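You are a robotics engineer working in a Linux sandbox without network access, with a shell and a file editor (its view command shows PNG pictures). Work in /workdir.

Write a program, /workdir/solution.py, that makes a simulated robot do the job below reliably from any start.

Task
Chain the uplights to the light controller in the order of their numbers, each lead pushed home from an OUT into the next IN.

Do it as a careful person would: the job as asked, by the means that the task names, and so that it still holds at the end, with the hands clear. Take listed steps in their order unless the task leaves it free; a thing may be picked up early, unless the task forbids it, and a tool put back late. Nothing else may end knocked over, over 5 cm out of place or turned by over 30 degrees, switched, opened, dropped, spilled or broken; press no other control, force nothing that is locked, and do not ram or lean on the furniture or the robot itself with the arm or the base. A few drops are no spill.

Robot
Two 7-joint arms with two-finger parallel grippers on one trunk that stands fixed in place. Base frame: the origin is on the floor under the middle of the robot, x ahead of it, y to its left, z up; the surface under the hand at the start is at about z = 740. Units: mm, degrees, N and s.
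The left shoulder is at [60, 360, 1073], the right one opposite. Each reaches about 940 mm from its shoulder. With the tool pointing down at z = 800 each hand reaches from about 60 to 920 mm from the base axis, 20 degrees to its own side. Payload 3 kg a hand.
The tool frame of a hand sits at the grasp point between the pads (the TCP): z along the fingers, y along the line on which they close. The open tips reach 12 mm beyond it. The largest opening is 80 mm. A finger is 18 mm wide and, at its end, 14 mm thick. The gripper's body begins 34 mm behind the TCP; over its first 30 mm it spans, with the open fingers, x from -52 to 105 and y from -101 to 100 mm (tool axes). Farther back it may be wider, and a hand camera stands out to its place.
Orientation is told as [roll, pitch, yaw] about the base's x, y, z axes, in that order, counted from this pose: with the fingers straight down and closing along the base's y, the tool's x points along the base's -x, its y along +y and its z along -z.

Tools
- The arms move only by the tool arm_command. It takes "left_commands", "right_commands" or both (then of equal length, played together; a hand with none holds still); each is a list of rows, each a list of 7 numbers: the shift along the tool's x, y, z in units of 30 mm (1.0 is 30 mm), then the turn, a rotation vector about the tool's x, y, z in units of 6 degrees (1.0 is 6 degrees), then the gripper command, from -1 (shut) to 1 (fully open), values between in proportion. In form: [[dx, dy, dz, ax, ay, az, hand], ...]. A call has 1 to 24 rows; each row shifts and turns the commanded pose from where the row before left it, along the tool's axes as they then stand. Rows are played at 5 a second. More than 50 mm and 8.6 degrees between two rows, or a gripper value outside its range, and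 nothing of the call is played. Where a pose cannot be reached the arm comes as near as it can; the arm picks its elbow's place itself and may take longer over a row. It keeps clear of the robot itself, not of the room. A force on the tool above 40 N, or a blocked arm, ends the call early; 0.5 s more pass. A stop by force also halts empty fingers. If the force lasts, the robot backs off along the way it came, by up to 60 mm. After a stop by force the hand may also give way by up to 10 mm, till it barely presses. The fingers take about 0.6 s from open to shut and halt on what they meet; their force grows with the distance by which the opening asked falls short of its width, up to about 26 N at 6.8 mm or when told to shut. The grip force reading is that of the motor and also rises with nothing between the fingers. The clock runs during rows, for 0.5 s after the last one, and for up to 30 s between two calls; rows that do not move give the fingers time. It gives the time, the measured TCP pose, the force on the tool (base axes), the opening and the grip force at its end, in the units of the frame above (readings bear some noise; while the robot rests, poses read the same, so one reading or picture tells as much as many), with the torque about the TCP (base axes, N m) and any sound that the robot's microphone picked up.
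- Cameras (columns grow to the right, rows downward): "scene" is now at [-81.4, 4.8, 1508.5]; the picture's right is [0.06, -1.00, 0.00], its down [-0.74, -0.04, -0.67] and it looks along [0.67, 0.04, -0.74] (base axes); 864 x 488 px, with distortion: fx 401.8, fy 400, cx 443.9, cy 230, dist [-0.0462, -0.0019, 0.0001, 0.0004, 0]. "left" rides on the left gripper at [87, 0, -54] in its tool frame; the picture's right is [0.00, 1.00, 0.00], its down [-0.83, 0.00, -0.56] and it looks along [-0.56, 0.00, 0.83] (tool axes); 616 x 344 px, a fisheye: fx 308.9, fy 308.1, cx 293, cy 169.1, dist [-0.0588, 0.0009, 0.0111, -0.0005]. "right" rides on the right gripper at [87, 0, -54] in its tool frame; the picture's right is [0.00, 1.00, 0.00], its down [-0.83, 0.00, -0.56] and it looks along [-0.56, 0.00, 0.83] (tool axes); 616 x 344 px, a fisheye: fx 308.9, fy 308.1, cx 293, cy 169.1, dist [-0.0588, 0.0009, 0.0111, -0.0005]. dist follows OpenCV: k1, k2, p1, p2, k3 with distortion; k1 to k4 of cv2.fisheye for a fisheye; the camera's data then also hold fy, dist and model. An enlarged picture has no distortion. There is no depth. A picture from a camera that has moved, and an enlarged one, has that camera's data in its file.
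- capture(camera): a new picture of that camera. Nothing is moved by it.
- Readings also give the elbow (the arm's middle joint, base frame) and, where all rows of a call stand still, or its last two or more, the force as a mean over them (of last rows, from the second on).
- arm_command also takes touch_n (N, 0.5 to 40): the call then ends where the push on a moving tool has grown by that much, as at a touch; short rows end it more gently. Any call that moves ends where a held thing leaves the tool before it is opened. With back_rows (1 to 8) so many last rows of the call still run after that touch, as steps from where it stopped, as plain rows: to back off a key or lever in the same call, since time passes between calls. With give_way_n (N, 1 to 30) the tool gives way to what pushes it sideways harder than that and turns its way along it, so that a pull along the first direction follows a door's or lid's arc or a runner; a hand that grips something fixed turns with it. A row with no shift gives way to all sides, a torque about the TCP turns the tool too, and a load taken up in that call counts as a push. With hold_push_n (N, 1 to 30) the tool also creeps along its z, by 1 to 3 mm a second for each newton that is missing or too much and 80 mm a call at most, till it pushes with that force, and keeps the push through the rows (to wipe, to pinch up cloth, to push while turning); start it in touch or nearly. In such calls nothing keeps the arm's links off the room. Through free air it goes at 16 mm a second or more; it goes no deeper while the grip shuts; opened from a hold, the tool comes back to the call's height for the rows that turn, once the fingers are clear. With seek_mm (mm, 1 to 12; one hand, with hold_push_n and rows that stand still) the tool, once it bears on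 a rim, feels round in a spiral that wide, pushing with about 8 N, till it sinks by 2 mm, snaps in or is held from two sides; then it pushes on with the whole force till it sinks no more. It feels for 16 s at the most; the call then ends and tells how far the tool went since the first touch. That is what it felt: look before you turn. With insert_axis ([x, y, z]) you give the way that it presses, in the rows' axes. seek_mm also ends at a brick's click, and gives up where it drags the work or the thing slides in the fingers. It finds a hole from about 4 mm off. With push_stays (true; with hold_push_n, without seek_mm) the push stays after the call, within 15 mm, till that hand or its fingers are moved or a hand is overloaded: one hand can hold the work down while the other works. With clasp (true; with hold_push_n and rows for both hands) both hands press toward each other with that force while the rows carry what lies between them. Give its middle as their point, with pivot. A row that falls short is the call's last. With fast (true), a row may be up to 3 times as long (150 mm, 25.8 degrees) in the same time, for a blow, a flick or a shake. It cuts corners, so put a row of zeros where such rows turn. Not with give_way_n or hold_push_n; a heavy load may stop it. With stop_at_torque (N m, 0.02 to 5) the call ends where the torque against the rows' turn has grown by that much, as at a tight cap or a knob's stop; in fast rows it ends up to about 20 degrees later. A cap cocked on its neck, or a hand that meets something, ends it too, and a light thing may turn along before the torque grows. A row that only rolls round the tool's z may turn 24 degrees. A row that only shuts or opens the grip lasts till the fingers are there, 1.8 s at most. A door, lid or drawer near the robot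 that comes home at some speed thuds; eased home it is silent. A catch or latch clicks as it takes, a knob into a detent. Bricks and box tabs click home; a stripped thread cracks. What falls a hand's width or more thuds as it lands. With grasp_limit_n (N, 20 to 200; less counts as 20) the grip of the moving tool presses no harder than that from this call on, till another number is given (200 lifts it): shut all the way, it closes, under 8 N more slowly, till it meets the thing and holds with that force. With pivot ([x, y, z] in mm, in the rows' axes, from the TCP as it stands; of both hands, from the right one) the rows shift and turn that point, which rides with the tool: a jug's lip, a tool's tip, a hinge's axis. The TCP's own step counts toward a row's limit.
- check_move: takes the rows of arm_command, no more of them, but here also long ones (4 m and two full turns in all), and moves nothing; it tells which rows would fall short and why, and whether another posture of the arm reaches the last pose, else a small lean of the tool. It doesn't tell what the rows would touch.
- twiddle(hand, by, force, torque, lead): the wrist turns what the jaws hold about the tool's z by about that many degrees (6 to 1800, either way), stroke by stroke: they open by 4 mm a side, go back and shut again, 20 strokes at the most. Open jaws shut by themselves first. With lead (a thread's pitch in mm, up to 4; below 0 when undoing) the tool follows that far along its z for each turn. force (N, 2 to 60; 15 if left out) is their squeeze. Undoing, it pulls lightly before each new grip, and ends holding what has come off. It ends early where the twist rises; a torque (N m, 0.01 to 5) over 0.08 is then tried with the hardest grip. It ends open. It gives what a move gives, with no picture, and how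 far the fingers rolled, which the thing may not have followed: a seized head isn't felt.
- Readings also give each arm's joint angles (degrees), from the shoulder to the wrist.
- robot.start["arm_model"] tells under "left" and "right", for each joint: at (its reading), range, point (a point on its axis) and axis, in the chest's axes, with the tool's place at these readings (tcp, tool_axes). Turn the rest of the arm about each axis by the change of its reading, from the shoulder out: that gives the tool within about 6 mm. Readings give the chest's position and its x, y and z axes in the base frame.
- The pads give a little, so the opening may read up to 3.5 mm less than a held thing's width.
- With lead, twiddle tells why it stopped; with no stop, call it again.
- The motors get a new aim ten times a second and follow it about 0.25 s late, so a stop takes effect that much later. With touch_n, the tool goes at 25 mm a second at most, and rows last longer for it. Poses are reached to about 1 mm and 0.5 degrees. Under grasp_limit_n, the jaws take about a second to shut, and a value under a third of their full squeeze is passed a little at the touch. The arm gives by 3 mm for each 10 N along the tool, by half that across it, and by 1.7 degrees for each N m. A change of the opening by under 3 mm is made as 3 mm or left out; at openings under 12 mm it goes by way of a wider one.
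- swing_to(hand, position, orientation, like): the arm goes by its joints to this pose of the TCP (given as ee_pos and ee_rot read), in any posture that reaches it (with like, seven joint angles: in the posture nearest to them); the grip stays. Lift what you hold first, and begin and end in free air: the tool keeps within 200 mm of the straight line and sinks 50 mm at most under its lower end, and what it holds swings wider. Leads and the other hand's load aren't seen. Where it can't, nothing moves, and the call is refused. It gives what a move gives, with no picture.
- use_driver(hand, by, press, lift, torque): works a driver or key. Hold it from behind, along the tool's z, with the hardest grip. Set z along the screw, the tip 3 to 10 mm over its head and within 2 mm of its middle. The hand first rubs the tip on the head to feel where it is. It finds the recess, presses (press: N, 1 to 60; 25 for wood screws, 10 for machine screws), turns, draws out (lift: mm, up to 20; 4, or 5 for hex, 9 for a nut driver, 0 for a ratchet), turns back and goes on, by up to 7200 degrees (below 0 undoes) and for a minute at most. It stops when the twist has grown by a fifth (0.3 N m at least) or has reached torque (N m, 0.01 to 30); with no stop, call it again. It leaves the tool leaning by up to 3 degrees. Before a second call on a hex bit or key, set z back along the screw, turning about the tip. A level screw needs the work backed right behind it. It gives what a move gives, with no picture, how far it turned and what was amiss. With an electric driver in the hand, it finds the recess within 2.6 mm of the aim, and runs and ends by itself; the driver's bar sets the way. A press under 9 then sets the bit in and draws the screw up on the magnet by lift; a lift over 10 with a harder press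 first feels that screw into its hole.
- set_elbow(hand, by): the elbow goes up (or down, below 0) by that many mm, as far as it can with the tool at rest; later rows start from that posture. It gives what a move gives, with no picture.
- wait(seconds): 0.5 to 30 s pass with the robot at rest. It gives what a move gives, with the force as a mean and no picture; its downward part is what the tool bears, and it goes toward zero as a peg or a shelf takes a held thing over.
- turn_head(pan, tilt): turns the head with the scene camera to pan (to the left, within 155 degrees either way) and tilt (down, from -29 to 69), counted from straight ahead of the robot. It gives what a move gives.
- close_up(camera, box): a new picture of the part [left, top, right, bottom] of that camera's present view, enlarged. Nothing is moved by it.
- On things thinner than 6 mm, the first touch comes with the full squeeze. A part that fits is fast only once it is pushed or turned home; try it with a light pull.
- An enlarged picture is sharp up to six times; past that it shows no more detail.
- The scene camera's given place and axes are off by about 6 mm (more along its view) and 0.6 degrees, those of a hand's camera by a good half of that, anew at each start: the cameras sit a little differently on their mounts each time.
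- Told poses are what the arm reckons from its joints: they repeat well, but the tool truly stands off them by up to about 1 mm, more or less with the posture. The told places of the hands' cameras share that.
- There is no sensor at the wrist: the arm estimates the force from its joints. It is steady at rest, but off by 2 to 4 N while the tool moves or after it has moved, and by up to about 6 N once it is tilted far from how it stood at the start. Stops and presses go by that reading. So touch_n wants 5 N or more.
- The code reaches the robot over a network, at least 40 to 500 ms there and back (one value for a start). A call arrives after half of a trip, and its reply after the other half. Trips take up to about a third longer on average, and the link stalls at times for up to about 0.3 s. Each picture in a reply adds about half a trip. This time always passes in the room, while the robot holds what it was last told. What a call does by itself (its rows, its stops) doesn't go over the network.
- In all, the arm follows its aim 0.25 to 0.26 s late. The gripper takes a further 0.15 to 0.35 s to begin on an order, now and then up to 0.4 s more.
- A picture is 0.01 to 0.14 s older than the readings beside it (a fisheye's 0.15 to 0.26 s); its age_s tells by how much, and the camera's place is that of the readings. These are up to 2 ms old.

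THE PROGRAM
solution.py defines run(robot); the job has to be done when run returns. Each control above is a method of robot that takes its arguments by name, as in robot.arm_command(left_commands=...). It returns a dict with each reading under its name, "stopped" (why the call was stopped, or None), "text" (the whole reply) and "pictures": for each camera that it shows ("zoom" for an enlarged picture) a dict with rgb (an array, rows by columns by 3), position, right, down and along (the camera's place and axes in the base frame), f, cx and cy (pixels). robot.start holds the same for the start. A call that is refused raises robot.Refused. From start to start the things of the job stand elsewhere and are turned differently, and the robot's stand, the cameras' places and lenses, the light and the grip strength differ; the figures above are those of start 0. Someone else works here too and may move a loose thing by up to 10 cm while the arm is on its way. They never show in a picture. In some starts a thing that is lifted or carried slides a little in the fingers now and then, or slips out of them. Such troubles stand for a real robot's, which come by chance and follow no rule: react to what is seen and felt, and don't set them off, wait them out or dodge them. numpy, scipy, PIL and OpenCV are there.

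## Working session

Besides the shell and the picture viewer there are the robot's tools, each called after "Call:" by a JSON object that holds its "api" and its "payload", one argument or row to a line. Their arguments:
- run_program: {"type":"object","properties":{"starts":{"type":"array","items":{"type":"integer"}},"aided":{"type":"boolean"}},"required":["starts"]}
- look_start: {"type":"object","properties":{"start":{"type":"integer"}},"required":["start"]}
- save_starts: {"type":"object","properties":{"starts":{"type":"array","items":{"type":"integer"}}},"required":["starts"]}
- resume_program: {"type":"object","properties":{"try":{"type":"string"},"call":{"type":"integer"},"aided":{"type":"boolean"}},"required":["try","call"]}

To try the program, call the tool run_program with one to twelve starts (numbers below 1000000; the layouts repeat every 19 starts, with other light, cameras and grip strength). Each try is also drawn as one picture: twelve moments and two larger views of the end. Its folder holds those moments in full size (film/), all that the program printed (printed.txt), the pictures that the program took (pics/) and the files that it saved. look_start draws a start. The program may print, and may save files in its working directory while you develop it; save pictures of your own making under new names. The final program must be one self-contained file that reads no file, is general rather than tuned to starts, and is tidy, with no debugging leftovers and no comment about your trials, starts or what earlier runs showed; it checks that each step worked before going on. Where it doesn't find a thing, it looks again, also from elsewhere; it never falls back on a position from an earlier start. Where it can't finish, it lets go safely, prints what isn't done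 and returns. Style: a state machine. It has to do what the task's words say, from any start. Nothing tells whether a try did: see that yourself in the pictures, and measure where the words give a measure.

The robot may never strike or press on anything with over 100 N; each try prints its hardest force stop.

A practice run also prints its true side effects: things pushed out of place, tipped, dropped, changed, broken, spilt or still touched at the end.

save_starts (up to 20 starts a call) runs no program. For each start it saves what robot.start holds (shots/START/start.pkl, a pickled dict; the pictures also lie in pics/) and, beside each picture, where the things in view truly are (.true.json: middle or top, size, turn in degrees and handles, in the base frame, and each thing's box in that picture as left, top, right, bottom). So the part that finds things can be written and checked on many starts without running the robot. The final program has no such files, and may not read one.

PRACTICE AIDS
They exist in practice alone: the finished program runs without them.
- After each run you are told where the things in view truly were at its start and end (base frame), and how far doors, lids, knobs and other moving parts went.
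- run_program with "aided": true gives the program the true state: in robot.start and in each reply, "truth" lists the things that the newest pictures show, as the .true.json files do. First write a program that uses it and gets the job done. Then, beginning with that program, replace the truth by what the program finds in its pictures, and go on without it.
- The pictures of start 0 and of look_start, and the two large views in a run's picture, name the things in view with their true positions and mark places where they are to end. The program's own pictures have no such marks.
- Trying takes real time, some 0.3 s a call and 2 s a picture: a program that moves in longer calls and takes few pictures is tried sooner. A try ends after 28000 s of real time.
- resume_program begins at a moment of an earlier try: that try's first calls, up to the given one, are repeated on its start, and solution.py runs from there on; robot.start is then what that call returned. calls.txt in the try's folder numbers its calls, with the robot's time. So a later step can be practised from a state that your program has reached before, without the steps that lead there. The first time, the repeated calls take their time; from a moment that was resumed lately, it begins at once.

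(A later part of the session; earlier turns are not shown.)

View /workdir/v/b.png

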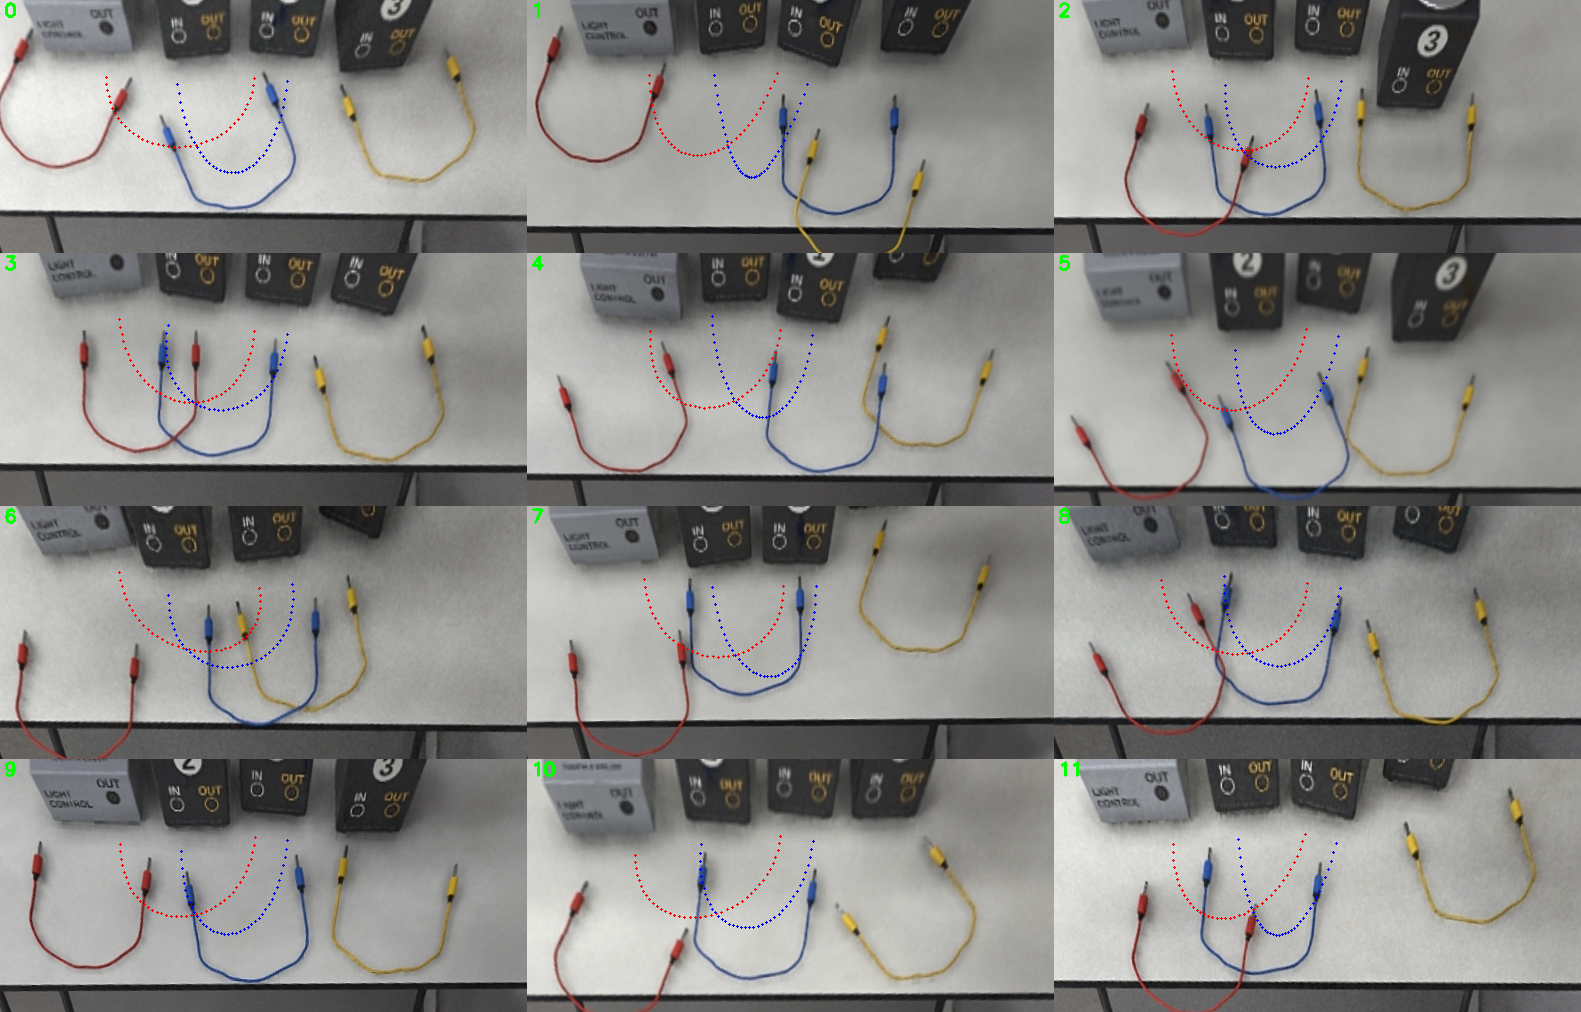

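View /workdir/v/a.png

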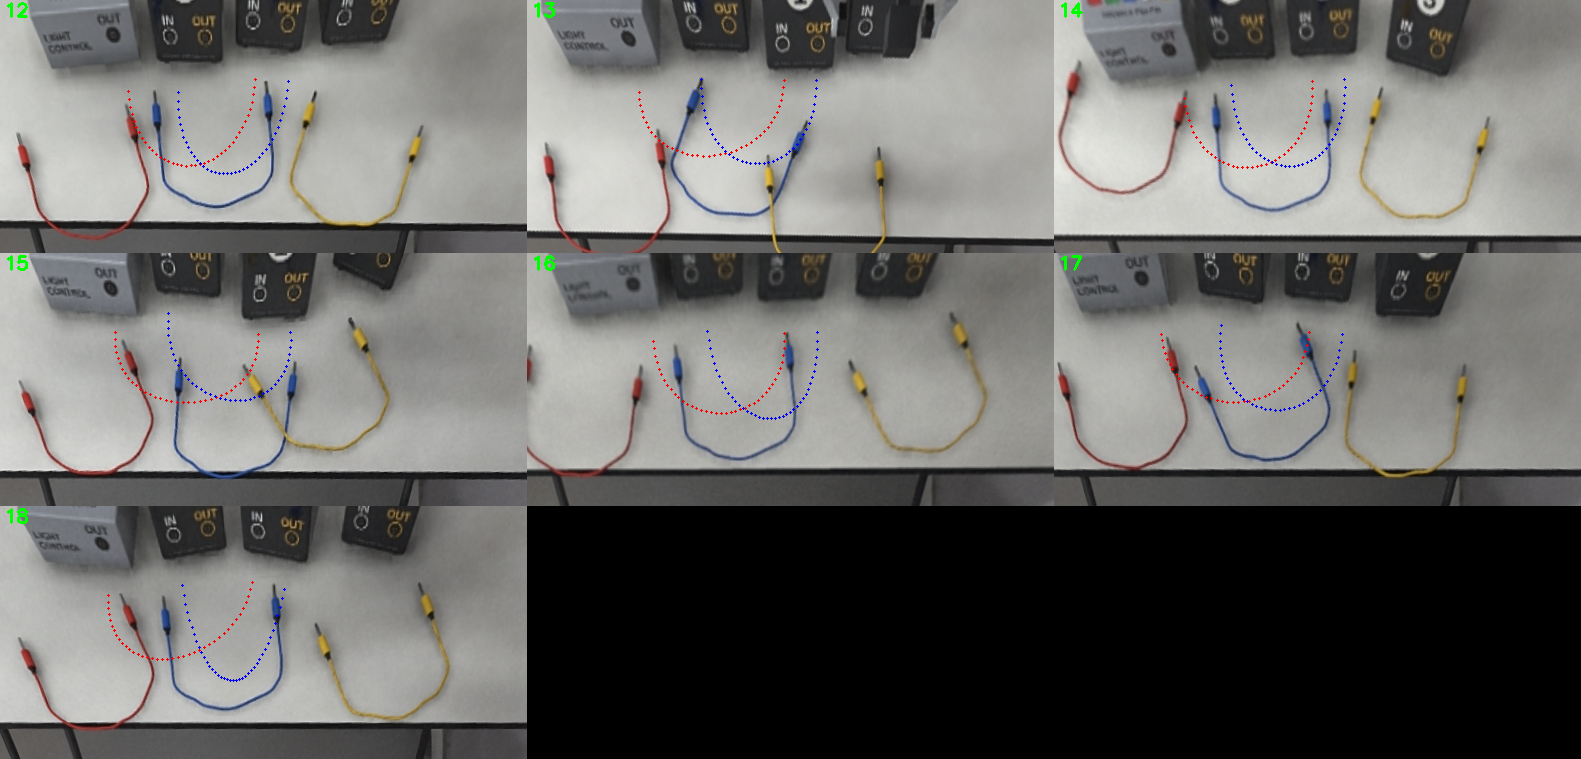

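```bash
cd /workdir; wc -l src/*.py; cat src/p3_arm.py
```

```text
  361 src/p1_vision.py
  172 src/p2_fit.py
  402 src/p3_arm.py
  108 src/p4_bench.py
  117 src/p5_grasp.py
  383 src/p6_job.py
 1543 total


# ---------------------------------------------------------------- the hand and the room it needs
# A pose is the tool's position and its axes. The hand leans back by TILT when it holds a plug, so
# that it stays clear of a device's face when the plug is home.

TILT, GRIP_BACK, GRIP_HEIGHT = 28.0, 31.5, 16.0
GRIP_POINT = -GRIP_BACK + (GRIP_HEIGHT - BARREL_RADIUS) * np.tan(np.radians(TILT))
CARRY_HEIGHT, ABOVE_ALL, SWING_HEIGHT = TABLE + 85.0, TABLE + 190.0, TABLE + 270.0
CAMERA, CAMERA_LEAN = np.array([87.0, 0.0, -54.0]), 34.2
SPARE_REACH, GOOD_ROOM = 12.0, 12.0


class Setback(Exception):
    """A step didn't come out as it should."""


def hand_axes(yaw, tilt=TILT, roll=0.0):
    return turn(UP, yaw) @ turn([1, 0, 0], roll) @ turn([0, 1, 0], -tilt) @ np.diag([-1.0, 1.0, -1.0])


def looking(eye, yaw, tilt):
    axes = hand_axes(yaw, tilt)
    return eye - axes @ CAMERA, axes


def shifted(pose, by):
    return pose[0] + by, pose[1]


def at_height(pose, z):
    return shifted(pose, (z - pose[0][2]) * UP)


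def drawn_back(pose, by):
    return shifted(pose, -by * pose[1][:, 2])


def spin_between(axes, other):
    return np.degrees(Rotation.from_matrix(axes.T @ other).as_rotvec())


def alike(pose, other, distance, angle):
    return length(pose[0] - other[0]) < distance and length(spin_between(pose[1], other[1])) < angle


def steps(start, goal, step, angle):
    """Evenly spaced poses from start to goal, without the first."""
    spin = spin_between(start[1], goal[1])
    count = int(max(length(goal[0] - start[0]) / step, length(spin) / angle)) + 1
    return [(start[0] + share * (goal[0] - start[0]), start[1] @ turn(spin, share))
            for share in np.arange(1, count + 1) / count]


class Hold:
    """How a plug sits in the hand, in the tool's axes."""

    def __init__(self, plug, pose):
        self.colour = plug.colour
        self.front, self.axis = (plug.front - pose[0]) @ pose[1], plug.axis @ pose[1]

    def plug(self, pose):
        return Plug(self.colour, pose[0] + pose[1] @ self.front, pose[1] @ self.axis)

    def pose(self, front, yaw, roll=0.0, along=GRIP_POINT):
        """The hand's pose that has the plug at front and pointing to yaw.

        A plug can pitch between the pads; it is then in place at the point that along names."""
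        axes = hand_axes(yaw, TILT, roll)
        return front + along * heading(yaw) - axes @ (self.front + along * self.axis), axes


def proper_hold(colour):
    return Hold(Plug(colour, [GRIP_BACK, 0.0, BARREL_RADIUS], heading(0.0)), (GRIP_HEIGHT * UP, hand_axes(0.0)))


def balls(x, y, z, radius):
    return np.array(list(itertools.product(x, y, z, [radius])), float)


HAND_BODY = np.concatenate([
    balls((-9, 9), np.linspace(-91, 91, 27), np.linspace(-102, -45, 8), 10),
    balls((-48, -32), (-13, 0, 13), (-80, -66, -52), 4),
    balls((85, 93, 100), (-4, 4), (-74, -62), 10),
    balls((0,), (0,), (-150, -165), 44),
    balls((0,), (0,), (-205, -235), 55),
])


def clearance(pose, opening, obstacles, hold=None):
    """The gap between the hand, with the plug it holds, and the obstacles or the table."""
    fingers = [balls((0,), (y, -y), z, radius) for y, z, radius in (
        (opening / 2 + 6, (4, -6), 10), (opening / 2 + 12, (-18, -30), 12))]
    pin = [] if hold is None else [np.array([[*(hold.front + along * hold.axis), 5.0] for along in (0, 12, 25)])]
    parts = np.concatenate([HAND_BODY] + fingers + pin)
    points = parts[:, :3] @ pose[1].T + pose[0]
    gaps = [(thing.distance(points) - parts[:, 3]).min() for thing in obstacles]
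    return float(min(gaps + [(points[:len(HAND_BODY), 2] - HAND_BODY[:, 3]).min() - TABLE]))


def path_clearance(poses, opening, obstacles, hold=None):
    return min(clearance(pose, opening, obstacles, hold)
               for a, b in zip(poses, poses[1:]) for pose in steps(a, b, 12.0, 6.0))


def clearest(paths, opening, obstacles, hold=None):
    """The first of these paths that is about as clear as its ends are, else the clearest."""
    enough = min(13.0, *(clearance(paths[0][end], opening, obstacles, hold) for end in (0, -1))) - 1.0
    gaps = []
    for path in paths:
        gaps.append(path_clearance(path, opening, obstacles, hold))
        if gaps[-1] >= enough:
            break
    return paths[int(np.argmax(gaps))]


def route(start, goal, opening, obstacles, hold=None):
    """Poses that lead to goal clear of the obstacles: straight, else round them on the robot's side."""
    paths = [[start, goal]]
    for back in (0.0, 30.0, 60.0, 100.0, 150.0):
        x = min(start[0][0], goal[0][0]) - back
        paths.append([start] + [shifted(pose, [x - pose[0][0], 0.0, 0.0]) for pose in (start, goal)] + [goal])
    return clearest(paths, opening, obstacles, hold)[1:]


def way_up(pose, height, opening, obstacles, hold=None):
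    """Poses that lead from pose back along the fingers and then up to a height."""
    near = drawn_back(pose, 30.0)
    tops = [at_height(shifted(near, [-back, side, 0.0]), max(height, near[0][2]))
            for back in (15.0, 50.0, 100.0) for side in (0.0, -0.6 * back, 0.6 * back)]
    return [near, clearest([[near, top] for top in tops], opening, obstacles, hold)[-1]]


def roll_and_twist(hold, seat, obstacles):
    """The roll about the plug's axis that lets the hand past the obstacles, and the twist it has room for."""
    rolls = np.arange(-63.0, 64.0, 1.5)
    gaps = np.array([min(clearance(hold.pose(seat.at(along), seat.yaw, roll), 2 * BARREL_RADIUS, obstacles)
                         for along in (0.0, -25.0)) for roll in rolls])
    choices = []
    for reach in range(1, 9):
        least = minimum_filter1d(gaps, 2 * reach + 1, mode="constant", cval=-99.0)
        merit = np.minimum(least, 3.0) + 0.15 * np.minimum(least, 12.0) + 0.6 * reach - 0.01 * np.abs(rolls)
        choices.append((merit.max(), rolls[merit.argmax()], 1.5 * reach))
    return max(choices)[1:]


# ---------------------------------------------------------------- the robot

class Linkage:
    """An arm's joints and links, for choosing a posture in which it follows a path well."""

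    def __init__(self, model, chest):
        self.at, self.range = np.array(model["at"]), np.array(model["range"])
        self.points, self.axes = np.array(model["point"]) + chest, unit(np.array(model["axis"]))
        self.tool = np.array(model["tcp"]) + chest, np.array(model["tool_axes"]).T
        self.shoulder = self.points[0]
        self.outmost = abs(self.shoulder[1]) + 80.0

    def forward(self, angles):
        """The tool's pose, the elbow's place and the Jacobian at these angles."""
        spins = Rotation.from_rotvec(np.radians(angles - self.at)[:, None] * self.axes).as_matrix()
        frame, origin, points, axes = np.eye(3), np.zeros(3), [], []
        for point, axis, spin in zip(self.points, self.axes, spins):
            points.append(origin + frame @ point)
            axes.append(frame @ axis)
            origin, frame = origin + frame @ (point - spin @ point), frame @ spin
        position = origin + frame @ self.tool[0]
        return (position, frame @ self.tool[1]), points[3], np.hstack([np.cross(axes, position - points) / 300.0, axes]).T

    def toward(self, angles, pose, rounds):
        """The angles that take the tool to a pose with the least motion, and the room that they leave.

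        Room is the least of the margins, in degrees or their like: to the joints' ends, to a straight
        wrist, to singular postures, and to the elbow's outmost place."""
        for _ in range(rounds):
            now, elbow, jacobian = self.forward(angles)
            miss = np.append((pose[0] - now[0]) / 300.0, np.radians(now[1] @ spin_between(now[1], pose[1])))
            step = jacobian.T @ np.linalg.solve(jacobian @ jacobian.T + 1e-4 * np.eye(6), miss)
            angles = angles + np.degrees(step) / max(1.0, length(step) / 0.6)
        return angles, min((angles - self.range[:, 0]).min(), (self.range[:, 1] - angles).min() + 5.0,
                           angles[5] / 2 + 15.0, 150.0 * np.linalg.svd(jacobian, compute_uv=False)[-1],
                           (self.outmost - elbow[1] * np.sign(self.shoulder[1])) / 2,
                           99.0 - 3000.0 * length(miss))

    def room_along(self, angles, path):
        least = np.inf
        for pose in [pose for a, b in zip(path, path[1:]) for pose in steps(a, b, 70.0, 14.0)]:
            angles, room = self.toward(angles, pose, 3)
            least = min(least, room)
            if least < -20.0:
                break
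        return least

    def postures(self, pose):
        """Postures that reach a pose, with the elbow swung to all its places."""
        found = []
        for swing, wrist in itertools.product((-40.0, 20.0, 80.0), (-60.0, 60.0)):
            seed = np.array([swing + 15.0, 20.0 + 0.4 * abs(swing), -0.8 * swing, 130.0, wrist, 60.0, 0.0])
            first = self.toward(seed, pose, 9)[0]
            for sense in (1.0, -1.0):
                angles, drift = first, sense * np.linalg.svd(self.forward(first)[2])[2][-1]
                for _ in range(16):
                    angles, room = self.toward(angles + 22.0 * drift, pose, 2)
                    free = np.linalg.svd(self.forward(angles)[2])[2][-1]
                    drift = free * np.sign(free @ drift)
                    if room > 5.0 and all(length(angles - other) > 15.0 for other in found):
                        found.append(angles)
        return found

    def best_postures(self, path, present):
        """The most room that a path can have, and a few unlike postures to begin it in, the best first."""
        choices = [(min(self.room_along(angles, path), 30.0), angles) for angles in self.postures(path[0])]
        choices.sort(key=lambda choice: 0.02 * length(choice[1] - present) - choice[0])
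        best = []
        for room, angles in choices:
            if room > min(choices[0][0] - 1.0, 5.0) and all(length(angles - other) > 45.0 for other in best):
                best.append(angles)
        return choices[0][0] if choices else -99.0, best[:4]


class Line:
    """The line to the robot. It keeps the latest readings and what was heard."""

    def __init__(self, robot):
        self.robot, self.reading, self.sounds = robot, robot.start, []

    def order(self, control, **arguments):
        self.reading = getattr(self.robot, control)(**arguments)
        self.sounds.append(str(self.reading.get("heard") or ""))
        return self.reading

    def heard(self, sound):
        return any(sound in text for text in self.sounds)

    def capture(self, camera):
        return self.robot.capture(camera=camera)["pictures"][camera]

    def close_up(self, camera, whole, points, aspect):
        """An enlarged picture of that part of the whole view in which the points lie."""
        size = np.array(whole.bright.shape[::-1], float)
        pixels = np.clip(whole.project(points), 0.0, size)
        low, high = pixels.min(axis=0), pixels.max(axis=0)
        half = np.minimum(np.array([aspect, 1.0]) * ((high - low) / [aspect, 1.0]).max(), size - 1.0) / 2
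        middle = np.clip((low + high) / 2, half + 0.1, size - half - 0.1)
        box = [float(edge) for edge in (*(middle - half), *(middle + half))]
        return self.robot.close_up(camera=camera, box=box)["pictures"]["zoom"]


class Head:
    def __init__(self, line):
        self.line, self.mount, self.direction, self.whole = line, np.zeros(6), None, None

    def look(self, direction, points=None):
        """What the scene camera sees with the head at this pan and tilt; enlarged round any points."""
        if direction != self.direction:
            self.line.order("turn_head", pan=direction[0], tilt=direction[1])
        if direction != self.direction or points is None:
            picture = self.line.capture("scene")
            frame = np.array([picture[key] for key in ("right", "down", "along")], float).T
            self.direction, self.whole = direction, View(picture, frame, self.mount)
        if points is None:
            return self.whole
        picture = self.line.close_up("scene", self.whole.remount(self.mount), points, 16.0 / 9.0)
        return View(picture, self.whole.frame, self.mount)


class Arm:
    def __init__(self, line, name):
        self.line, self.name = line, name
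        self.asked = 80.0
        self.mount = np.zeros(6)
        self.first_pose, self.first_picture = self.pose, line.reading["pictures"][name]
        self.linkage = Linkage(line.reading["arm_model"][name], np.array(line.reading["chest position"]))
        self.rest = (np.array([380.0, 340.0 * SIDE[name], 1200.0]), hand_axes(0.0, 0.0))

    def read(self, what):
        return np.array(self.line.reading[self.name + "_" + what], float)

    @property
    def pose(self):
        angles = Rotation.from_euler("xyz", self.read("ee_rot"), degrees=True)
        return self.read("ee_pos"), angles.as_matrix() @ hand_axes(0.0, 0.0)

    @property
    def opening(self):
        return float(self.read("opening"))

    @property
    def angles(self):
        return self.read("joint angles")

    def keep_off(self, wall):
        """Keeps the resting hand and the elbow away from a wall on this arm's side."""
        self.rest[0][1] = SIDE[self.name] * min(340.0, abs(wall.y) - 260.0)
        self.linkage.outmost = min(440.0, abs(wall.y) - 70.0)

    def spare_reach(self, pose):
        """How much farther the arm could stretch at this pose, from the lengths of its links."""
        wrist = pose[0] - 207.0 * pose[1][:, 2] - self.linkage.shoulder
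        along = wrist @ pose[1][:, 2]
        return 717.0 - float(np.hypot(along, length(wrist - along * pose[1][:, 2]) - 88.0))

    def reaches(self, pose):
        return self.spare_reach(pose) > SPARE_REACH and abs(yaw_of(np.cross(pose[1][:, 1], UP))) < 110.0

    def row(self, shift=(0.0, 0.0, 0.0), spin=(0.0, 0.0, 0.0)):
        return [float(value) for value in (*np.divide(shift, 30.0), *np.divide(spin, 6.0), self.asked / 40.0 - 1.0)]

    def play(self, rows, **options):
        """Plays the rows and tells why they were stopped, if they were."""
        for first in range(0, len(rows), 24):
            reply = self.line.order("arm_command", **{self.name + "_commands": rows[first:first + 24]}, **options)
            if reply["stopped"]:
                return reply["stopped"]
        return None

    def trace(self, poses, **options):
        """Makes the steps that lie between the poses, from wherever the arm was last sent."""
        return self.play([self.row((b[0] - a[0]) @ a[1], spin_between(a[1], b[1]))
                          for a, b in zip(poses, poses[1:])], **options)

    def follow(self, path, step, **options):
        poses = [self.pose]
        for goal in path:
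            poses += steps(poses[-1], goal, step, min(7.5, step / 3.0))
        return self.trace(poses, **options)

    def is_at(self, pose, distance=2.5, angle=1.5):
        return alike(self.pose, pose, distance, angle)

    def move(self, *path, step=35.0):
        stopped = self.follow(path, step)
        if not stopped and not self.is_at(path[-1]):
            stopped = self.follow(path[-1:], step)
        if stopped or not self.is_at(path[-1]):
            raise Setback("the %s arm didn't arrive: %s" % (self.name, stopped or "it fell short"))

    def settle(self, pose):
        for _ in range(2):
            if not self.is_at(pose, 0.6, 0.5):
                self.follow([pose], 10.0)

    def feel_to(self, pose, step, force=7.0):
        """Goes to the pose slowly, halting at a touch, and tells by how much it stayed short."""
        self.follow([pose], step, touch_n=force)
        return length(self.pose[0] - pose[0])

    def grip(self, opening):
        self.asked = float(opening)
        self.play([self.row()])

    def travel(self, pose):
        """From above the devices to another pose above them."""
        height = max(self.pose[0][2], pose[0][2])
        self.move(at_height(self.pose, max(self.pose[0][2], ABOVE_ALL)), at_height(pose, (height + pose[0][2]) / 2), pose)

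    def overview(self, plug):
        """A pose high above a plug from which the hand's camera sees it."""
        yaw = float(np.clip(plug.yaw, -60.0, 60.0))
        poses = [at_height((plug.middle - back * heading(way), hand_axes(way, tilt)), SWING_HEIGHT)
                 for back, tilt in ((20.0, -10.0), (70.0, 0.0), (120.0, 12.0), (170.0, 24.0)) for way in (yaw, 0.0)]
        return next((pose for pose in poses if self.spare_reach(pose) > 50.0), poses[-1])

    def swing(self, pose, postures):
        """From high above the table to another such pose, in the first of the postures that the arm can get into."""
        orientation = Rotation.from_matrix(pose[1] @ hand_axes(0.0, 0.0)).as_euler("xyz", degrees=True)
        for _ in range(2):
            for angles in postures:
                with contextlib.suppress(self.line.robot.Refused):
                    self.line.order("swing_to", hand=self.name, position=pose[0].tolist(),
                                    orientation=orientation.tolist(), like=angles.tolist())
                    return
            if self.is_at(pose):
                return
            self.follow([pose], 45.0)

    def prepare(self, path):
        """High above the table: changes the posture if the arm wouldn't follow a path well in this one."""
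        path = [self.pose] + path
        room = self.linkage.room_along(self.angles, path)
        if room < GOOD_ROOM / 2:
            better, postures = self.linkage.best_postures(path, self.angles)
            if better > room + 4.0:
                self.swing(self.pose, postures)

    def park(self):
        """From above the devices to the arm's resting posture, out of the scene camera's view."""
        upright = self.linkage.toward(np.array([0.0, -45.0, 0.0, 140.0, 0.0, 85.0, 0.0]), self.rest, 9)[0]
        if self.pose[0][2] < SWING_HEIGHT - 5.0:
            self.follow([at_height(self.pose, SWING_HEIGHT)], 45.0)
        if not self.is_at(self.rest, 30.0, 5.0) or np.abs(self.angles - upright).max() > 30.0:
            self.swing(self.rest, [upright])

    def look(self, points=None):
        """What the hand's camera sees once the arm is at rest; enlarged round any points."""
        self.play([self.row()] * 2)
        position, axes = self.pose
        if points is None:
            return View(self.line.capture(self.name), axes, self.mount)
        then = (points - position) @ axes @ self.first_pose[1].T + self.first_pose[0]
        whole = View(self.first_picture, axes, np.zeros(6))
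        return View(self.line.close_up(self.name, whole, then, 1.0), axes, self.mount)
```

```bash
cd /workdir; cat src/p4_bench.py src/p5_grasp.py
```

```text
# ---------------------------------------------------------------- what is on the table
# A socket is told by its device's number (0 for the controller) and its port.

CHAIN = [((number, "OUT"), (number + 1, "IN")) for number in range(3)]
SOCKETS = [(number, port) for number in range(4) for port in PORTS["uplight" if number else "controller"]]


def numbered(view, devices):
    """The devices in the order of the chain, by the numbers on their labels."""
    uplights = [device for device in devices if device.kind == "uplight"]
    scores = [digit_scores(view, device) for device in uplights]
    ranked = sorted(((sum(score[number] for score, number in zip(scores, order)), order)
                     for order in itertools.permutations(DIGITS)), reverse=True)
    if ranked[0][0] - ranked[1][0] < 0.1:
        raise Setback("the numbers on the uplights can't be read")
    for device, number in zip(uplights, ranked[0][1]):
        device.number = number
    return sorted(devices, key=lambda device: device.number)


def table_edge(view, devices):
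    """A point of the table's front edge and the direction from it into the table."""
    middle = np.mean([device.origin for device in devices], axis=0)
    grid, choices = level_grid((-500.0, -120.0), (-300.0, 300.0), 0.0, 4.0), []
    for yaw in np.arange(-25.0, 26.0, 1.5):
        profile = np.median(view.flat(grid @ turn(UP, yaw).T + middle).max(axis=2), axis=1)
        rise = profile[2:] - profile[:-2]
        choices.append((rise.max(), yaw, grid[rise.argmax() + 1, 0, 0]))
    _, yaw, offset = max(choices)
    return middle + offset * heading(yaw), heading(yaw)


class Wall:
    """What stands beyond the table's right end."""

    def __init__(self, view, devices, edge):
        first = min(device.origin[1] for device in devices) - 130.0
        grid = level_grid((edge[0] + 30.0, edge[0] + 280.0), (first - 350.0, first), TABLE, 4.0)
        profile = np.median(view.flat(grid).max(axis=2), axis=0)
        self.y = float(grid[0, (profile[2:] - profile[:-2]).argmax() + 1, 1])

    def distance(self, points):
        return points[..., 1] - self.y + 10.0


def plug_in(view, device, port):
    """The plug that sticks in a socket, if there is one."""
    local = level_grid((-90.0, 30.0), (-36.0, 36.1), 0.0, 1.0) + [0.0, PORTS[device.kind][port], SOCKET_HEIGHT]
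    image = view.flat(device.world(local)) / view.tint
    rows = slice(90 - 44, 90 - 11)
    choices = []
    for colour in HUES:
        scores = cv2.filter2D(colourfulness(image, colour), -1, barrel_filter(0.0, 1.0))[rows, 32:41].max(axis=1)
        near_best = scores > scores.max() - 0.03
        choices.append((float(scores.max()), colour, float(local[rows, 0, 0][near_best].mean()) + BARREL / 2))
    score, colour, front = max(choices)
    if score < 0.45:
        return None
    rough = Plug(colour, device.socket(port) + (front - 4.0) * device.inward, device.inward, score)
    return fit_plug(view, rough, (4.0, 0.7, 0.7, 0.3, 0.3), (4.0, 2.0, 1.5))[0]


class Bench:
    """The devices, the plugs and the cords as the scene camera shows them."""

    def __init__(self, head, direction, area):
        wide = head.look(direction, area)
        rough = [device for kind, count in (("controller", 1), ("uplight", 3))
                 for device in find_devices(wide, kind, count=count)]
        if len(rough) < 4:
            raise Setback("not all devices are in view")
        self.close = head.look(direction, np.concatenate([corners(device.middle, 90.0) for device in rough]))
        located, shares = zip(*[locate_device(self.close, device, 8.0, True) for device in rough])
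        if min(shares) < 0.5:
            raise Setback("not all devices can be made out")
        self.devices = numbered(self.close, located)
        self.edge, self.inward = table_edge(wide, self.devices)
        self.wall = Wall(wide, self.devices, self.edge)
        found = {(number, port): plug_in(self.close, self.devices[number], port) for number, port in SOCKETS}
        self.plugged = {socket: plug for socket, plug in found.items() if plug}
        origins = np.array([device.origin for device in self.devices])
        low, high = origins.min(axis=0) - [380.0, 350.0, 0.0], origins.max(axis=0) + [140.0, 350.0, 0.0]
        self.area = np.concatenate([corners((low + high) / 2, (high - low) / 2), origins + [140.0, 0.0, 180.0]])
        ground = Ground(wide, (low[0], high[0]), (low[1], high[1]), self.devices, 2.0)
        self.cords, self.loose = ground.points(), {}
        for colour in HUES:
            count = max(2 - sum(plug.colour == colour for plug in self.plugged.values()), 0)
            self.loose[colour] = [plug for plug in ground.plugs(colour) if self.margin(plug.middle) > 0.0][:count]

    @property
    def obstacles(self):
        return self.devices + list(self.plugged.values()) + [self.wall]

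    def margin(self, points):
        """How far points lie from the table's front edge."""
        return (points - self.edge) @ self.inward

    def seat(self, socket):
        """A plug as it would sit in the socket."""
        device = self.devices[socket[0]]
        return Plug(None, device.socket(socket[1]), device.inward)

    def gap(self, socket):
        """By how much the plug in a socket stands out."""
        seat = self.seat(socket)
        return float((seat.front - self.plugged[socket].front) @ seat.axis)


# ---------------------------------------------------------------- where to take a plug and where to lay it

TETHER = 330.0


class Grasp:
    """A way to take a plug: the hand's pose, its opening, and the thickness between the fingers."""

    def __init__(self, plug, point, yaw, tilt, thickness, cost):
        height = np.interp(abs(tilt), (0.0, TILT), (13.3, GRIP_HEIGHT))
        axes = hand_axes(yaw, tilt)
        ahead = axes[:, 2] * (height - BARREL_RADIUS) / -axes[2, 2]
        self.pose = at_height((point - ahead, axes), TABLE + height)
        self.point, self.yaw, self.tilt, self.thickness, self.cost = point, yaw, tilt, thickness, cost
        self.plug, self.opening = plug, thickness + 11.0

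    @property
    def hold(self):
        """How the plug will sit in the hand. Jaws that come askew turn it as they shut."""
        skew = wrap(2.0 * (self.yaw - self.plug.yaw)) / 2.0 if self.thickness > 2 * CORD_RADIUS else 0.0
        front = self.point + turn(UP, skew) @ (self.plug.front - self.point)
        return Hold(Plug(self.plug.colour, front, heading(self.plug.yaw + skew)), self.pose)

    def pose_at(self, spot):
        """The hand's pose that lays the plug at another spot."""
        hold = self.hold
        axes = turn(UP, spot.yaw - hold.plug(self.pose).yaw) @ self.pose[1]
        return at_height((spot.front - axes @ hold.front, axes), self.pose[0][2] + 0.5)

    def shedding(self, clutter):
        """Poses that draw the plug back and up, nose down, from under a cord that lies across it."""
        tip = self.plug.at(PIN)
        ahead, reach = heading(yaw_of(tip - self.point)), length(tip - self.point)
        along, across, _ = ((clutter - self.point) @ turn(UP, yaw_of(ahead))).T
        crossing = along[(along > 0.0) & (along < reach + 8.0) & (np.abs(across) < 11.0)]
        if len(crossing) < 4:
            return []
        slide, poses = reach - crossing.min() + 25.0, []
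        for back, rise, dip in ((8.0, 3.0, 0.0), (slide, 14.0, 12.0), (slide + 20.0, 50.0, 28.0)):
            nod = turn(np.cross(UP, ahead), min(dip, self.tilt + 15.0))
            poses.append((self.point + nod @ (self.pose[0] - self.point) - back * ahead + rise * UP, nod @ self.pose[1]))
        return poses

    def gap(self, points):
        """The distance from where the fingers land to the nearest of these points on the table."""
        along, across, _ = ((points - self.point) @ turn(UP, self.yaw)).T
        behind = 0.16 * self.tilt
        beyond = np.maximum(np.abs(along + behind) - 10.0 - behind, 0.0), np.maximum(np.abs(across) - self.opening / 2 - 14.0, 0.0)
        return float(np.hypot(*beyond).min(initial=99.0))


def proper_grasps(plug):
    """The grasps with which a plug can be pushed home."""
    grasps = [Grasp(plug, plug.at(GRIP_POINT), plug.yaw + skew, TILT, 2 * BARREL_RADIUS, abs(skew) / 10.0)
              for skew in (0.0, -10.0, 10.0, -20.0, 20.0)]
    for grasp in grasps:
        grasp.opening += 3.0 * grasp.cost
    return grasps


def cord_from(plug, points):
    """The first part of a plug's cord, traced through the points of its colour."""
    path, direction = [plug.tail], plug.axis * [-1.0, -1.0, 0.0]
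    for _ in range(16):
        offsets = (points - path[-1]) * [1.0, 1.0, 0.0]
        distance = np.linalg.norm(offsets, axis=1) + 1e-6
        near = (distance > 6.0) & (distance < 16.0) & (offsets @ direction > 0.8 * distance)
        if near.sum() < 4:
            break
        direction = unit(offsets[near].mean(axis=0))
        path.append(path[-1] + 8.0 * direction)


def shifting_grasps(plug, cord):
    """The grasps that will do to lay a plug elsewhere: on its barrel, its pin or its cord."""
    places = [(plug.at(along), plug.yaw, thickness, cost) for along, thickness, cost in (
        (-22.0, 2 * BARREL_RADIUS, 0.0), (-10.0, 2 * BARREL_RADIUS, 0.5), (16.0, 6.4, 3.0))]
    places += [(cord[i], yaw_of(cord[i - 1] - cord[i + 1]), 2 * CORD_RADIUS, 3.0 + 0.3 * i) for i in range(1, len(cord) - 1)]
    return [Grasp(plug, point, wrap(yaw + flip), tilt, thickness, cost + flip / 360.0)
            for point, yaw, thickness, cost in places for flip in (0.0, 180.0) for tilt in (0.0, TILT)]


def others_among(points, plug, cord):
    """Those of the coloured points that belong neither to this plug nor to the traced part of its cord."""
    own = points[plug.colour]
    apart = (plug.distance(own) > 7.0) & (cdist(own[:, :2], cord[:, :2]).min(axis=1, initial=99.0) > 9.0)
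    return np.concatenate([own[apart]] + [part for colour, part in points.items() if colour != plug.colour])


def best_grasp(grasps, arm, obstacles, clutter, failed):
    """The cheapest grasp that the arm reaches and that has room, if there is one. Poses that failed are left out."""
    for grasp in sorted(grasps, key=lambda grasp: grasp.cost - 0.3 * min(grasp.gap(clutter), 4.0)):
        if (arm.reaches(grasp.pose) and grasp.gap(clutter) > 0.5 and not any(alike(grasp.pose, pose, 4.0, 5.0) for pose in failed)
                and clearance(grasp.pose, grasp.opening, obstacles) > 5.0):
            return grasp
    return None


def free_spot(bench, plug, anchors, fits):
    """A plug as it would lie well: near its place, on bare table, within its cord's reach of the anchors."""
    fronts = level_grid((-300.0, 301.0), (-330.0, 331.0), BARREL_RADIUS - plug.front[2] + TABLE, 15.0).reshape(-1, 3) + plug.front
    axis = unit(np.mean([device.inward for device in bench.devices], axis=0))
    clutter = others_among(bench.cords, plug, plug.at(np.array([-52.0, -60.0, -68.0])))
    costs = np.linalg.norm(fronts - plug.front, axis=1) / 100.0
    gaps = np.min([cdist(fronts + along * axis, clutter).min(axis=1, initial=99.0) for along in (15.0, -25.0, -50.0)], axis=0)
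    costs += np.maximum(45.0 - gaps, 0.0) / 6.0 + np.maximum(120.0 - bench.margin(fronts), 0.0) / 10.0
    costs += np.maximum(70.0 - np.min([thing.distance(fronts) for thing in bench.obstacles], axis=0), 0.0) / 10.0
    for anchor in anchors:
        costs += np.maximum(np.linalg.norm(fronts - (BARREL + BOOT) * axis - anchor, axis=1) - TETHER + 20.0, 0.0) / 5.0
    for index in np.argsort(costs)[:150]:
        spot = Plug(plug.colour, fronts[index], axis)
        if fits(spot):
            return spot
    raise Setback("there is no room for the %s plug" % plug.colour)
```

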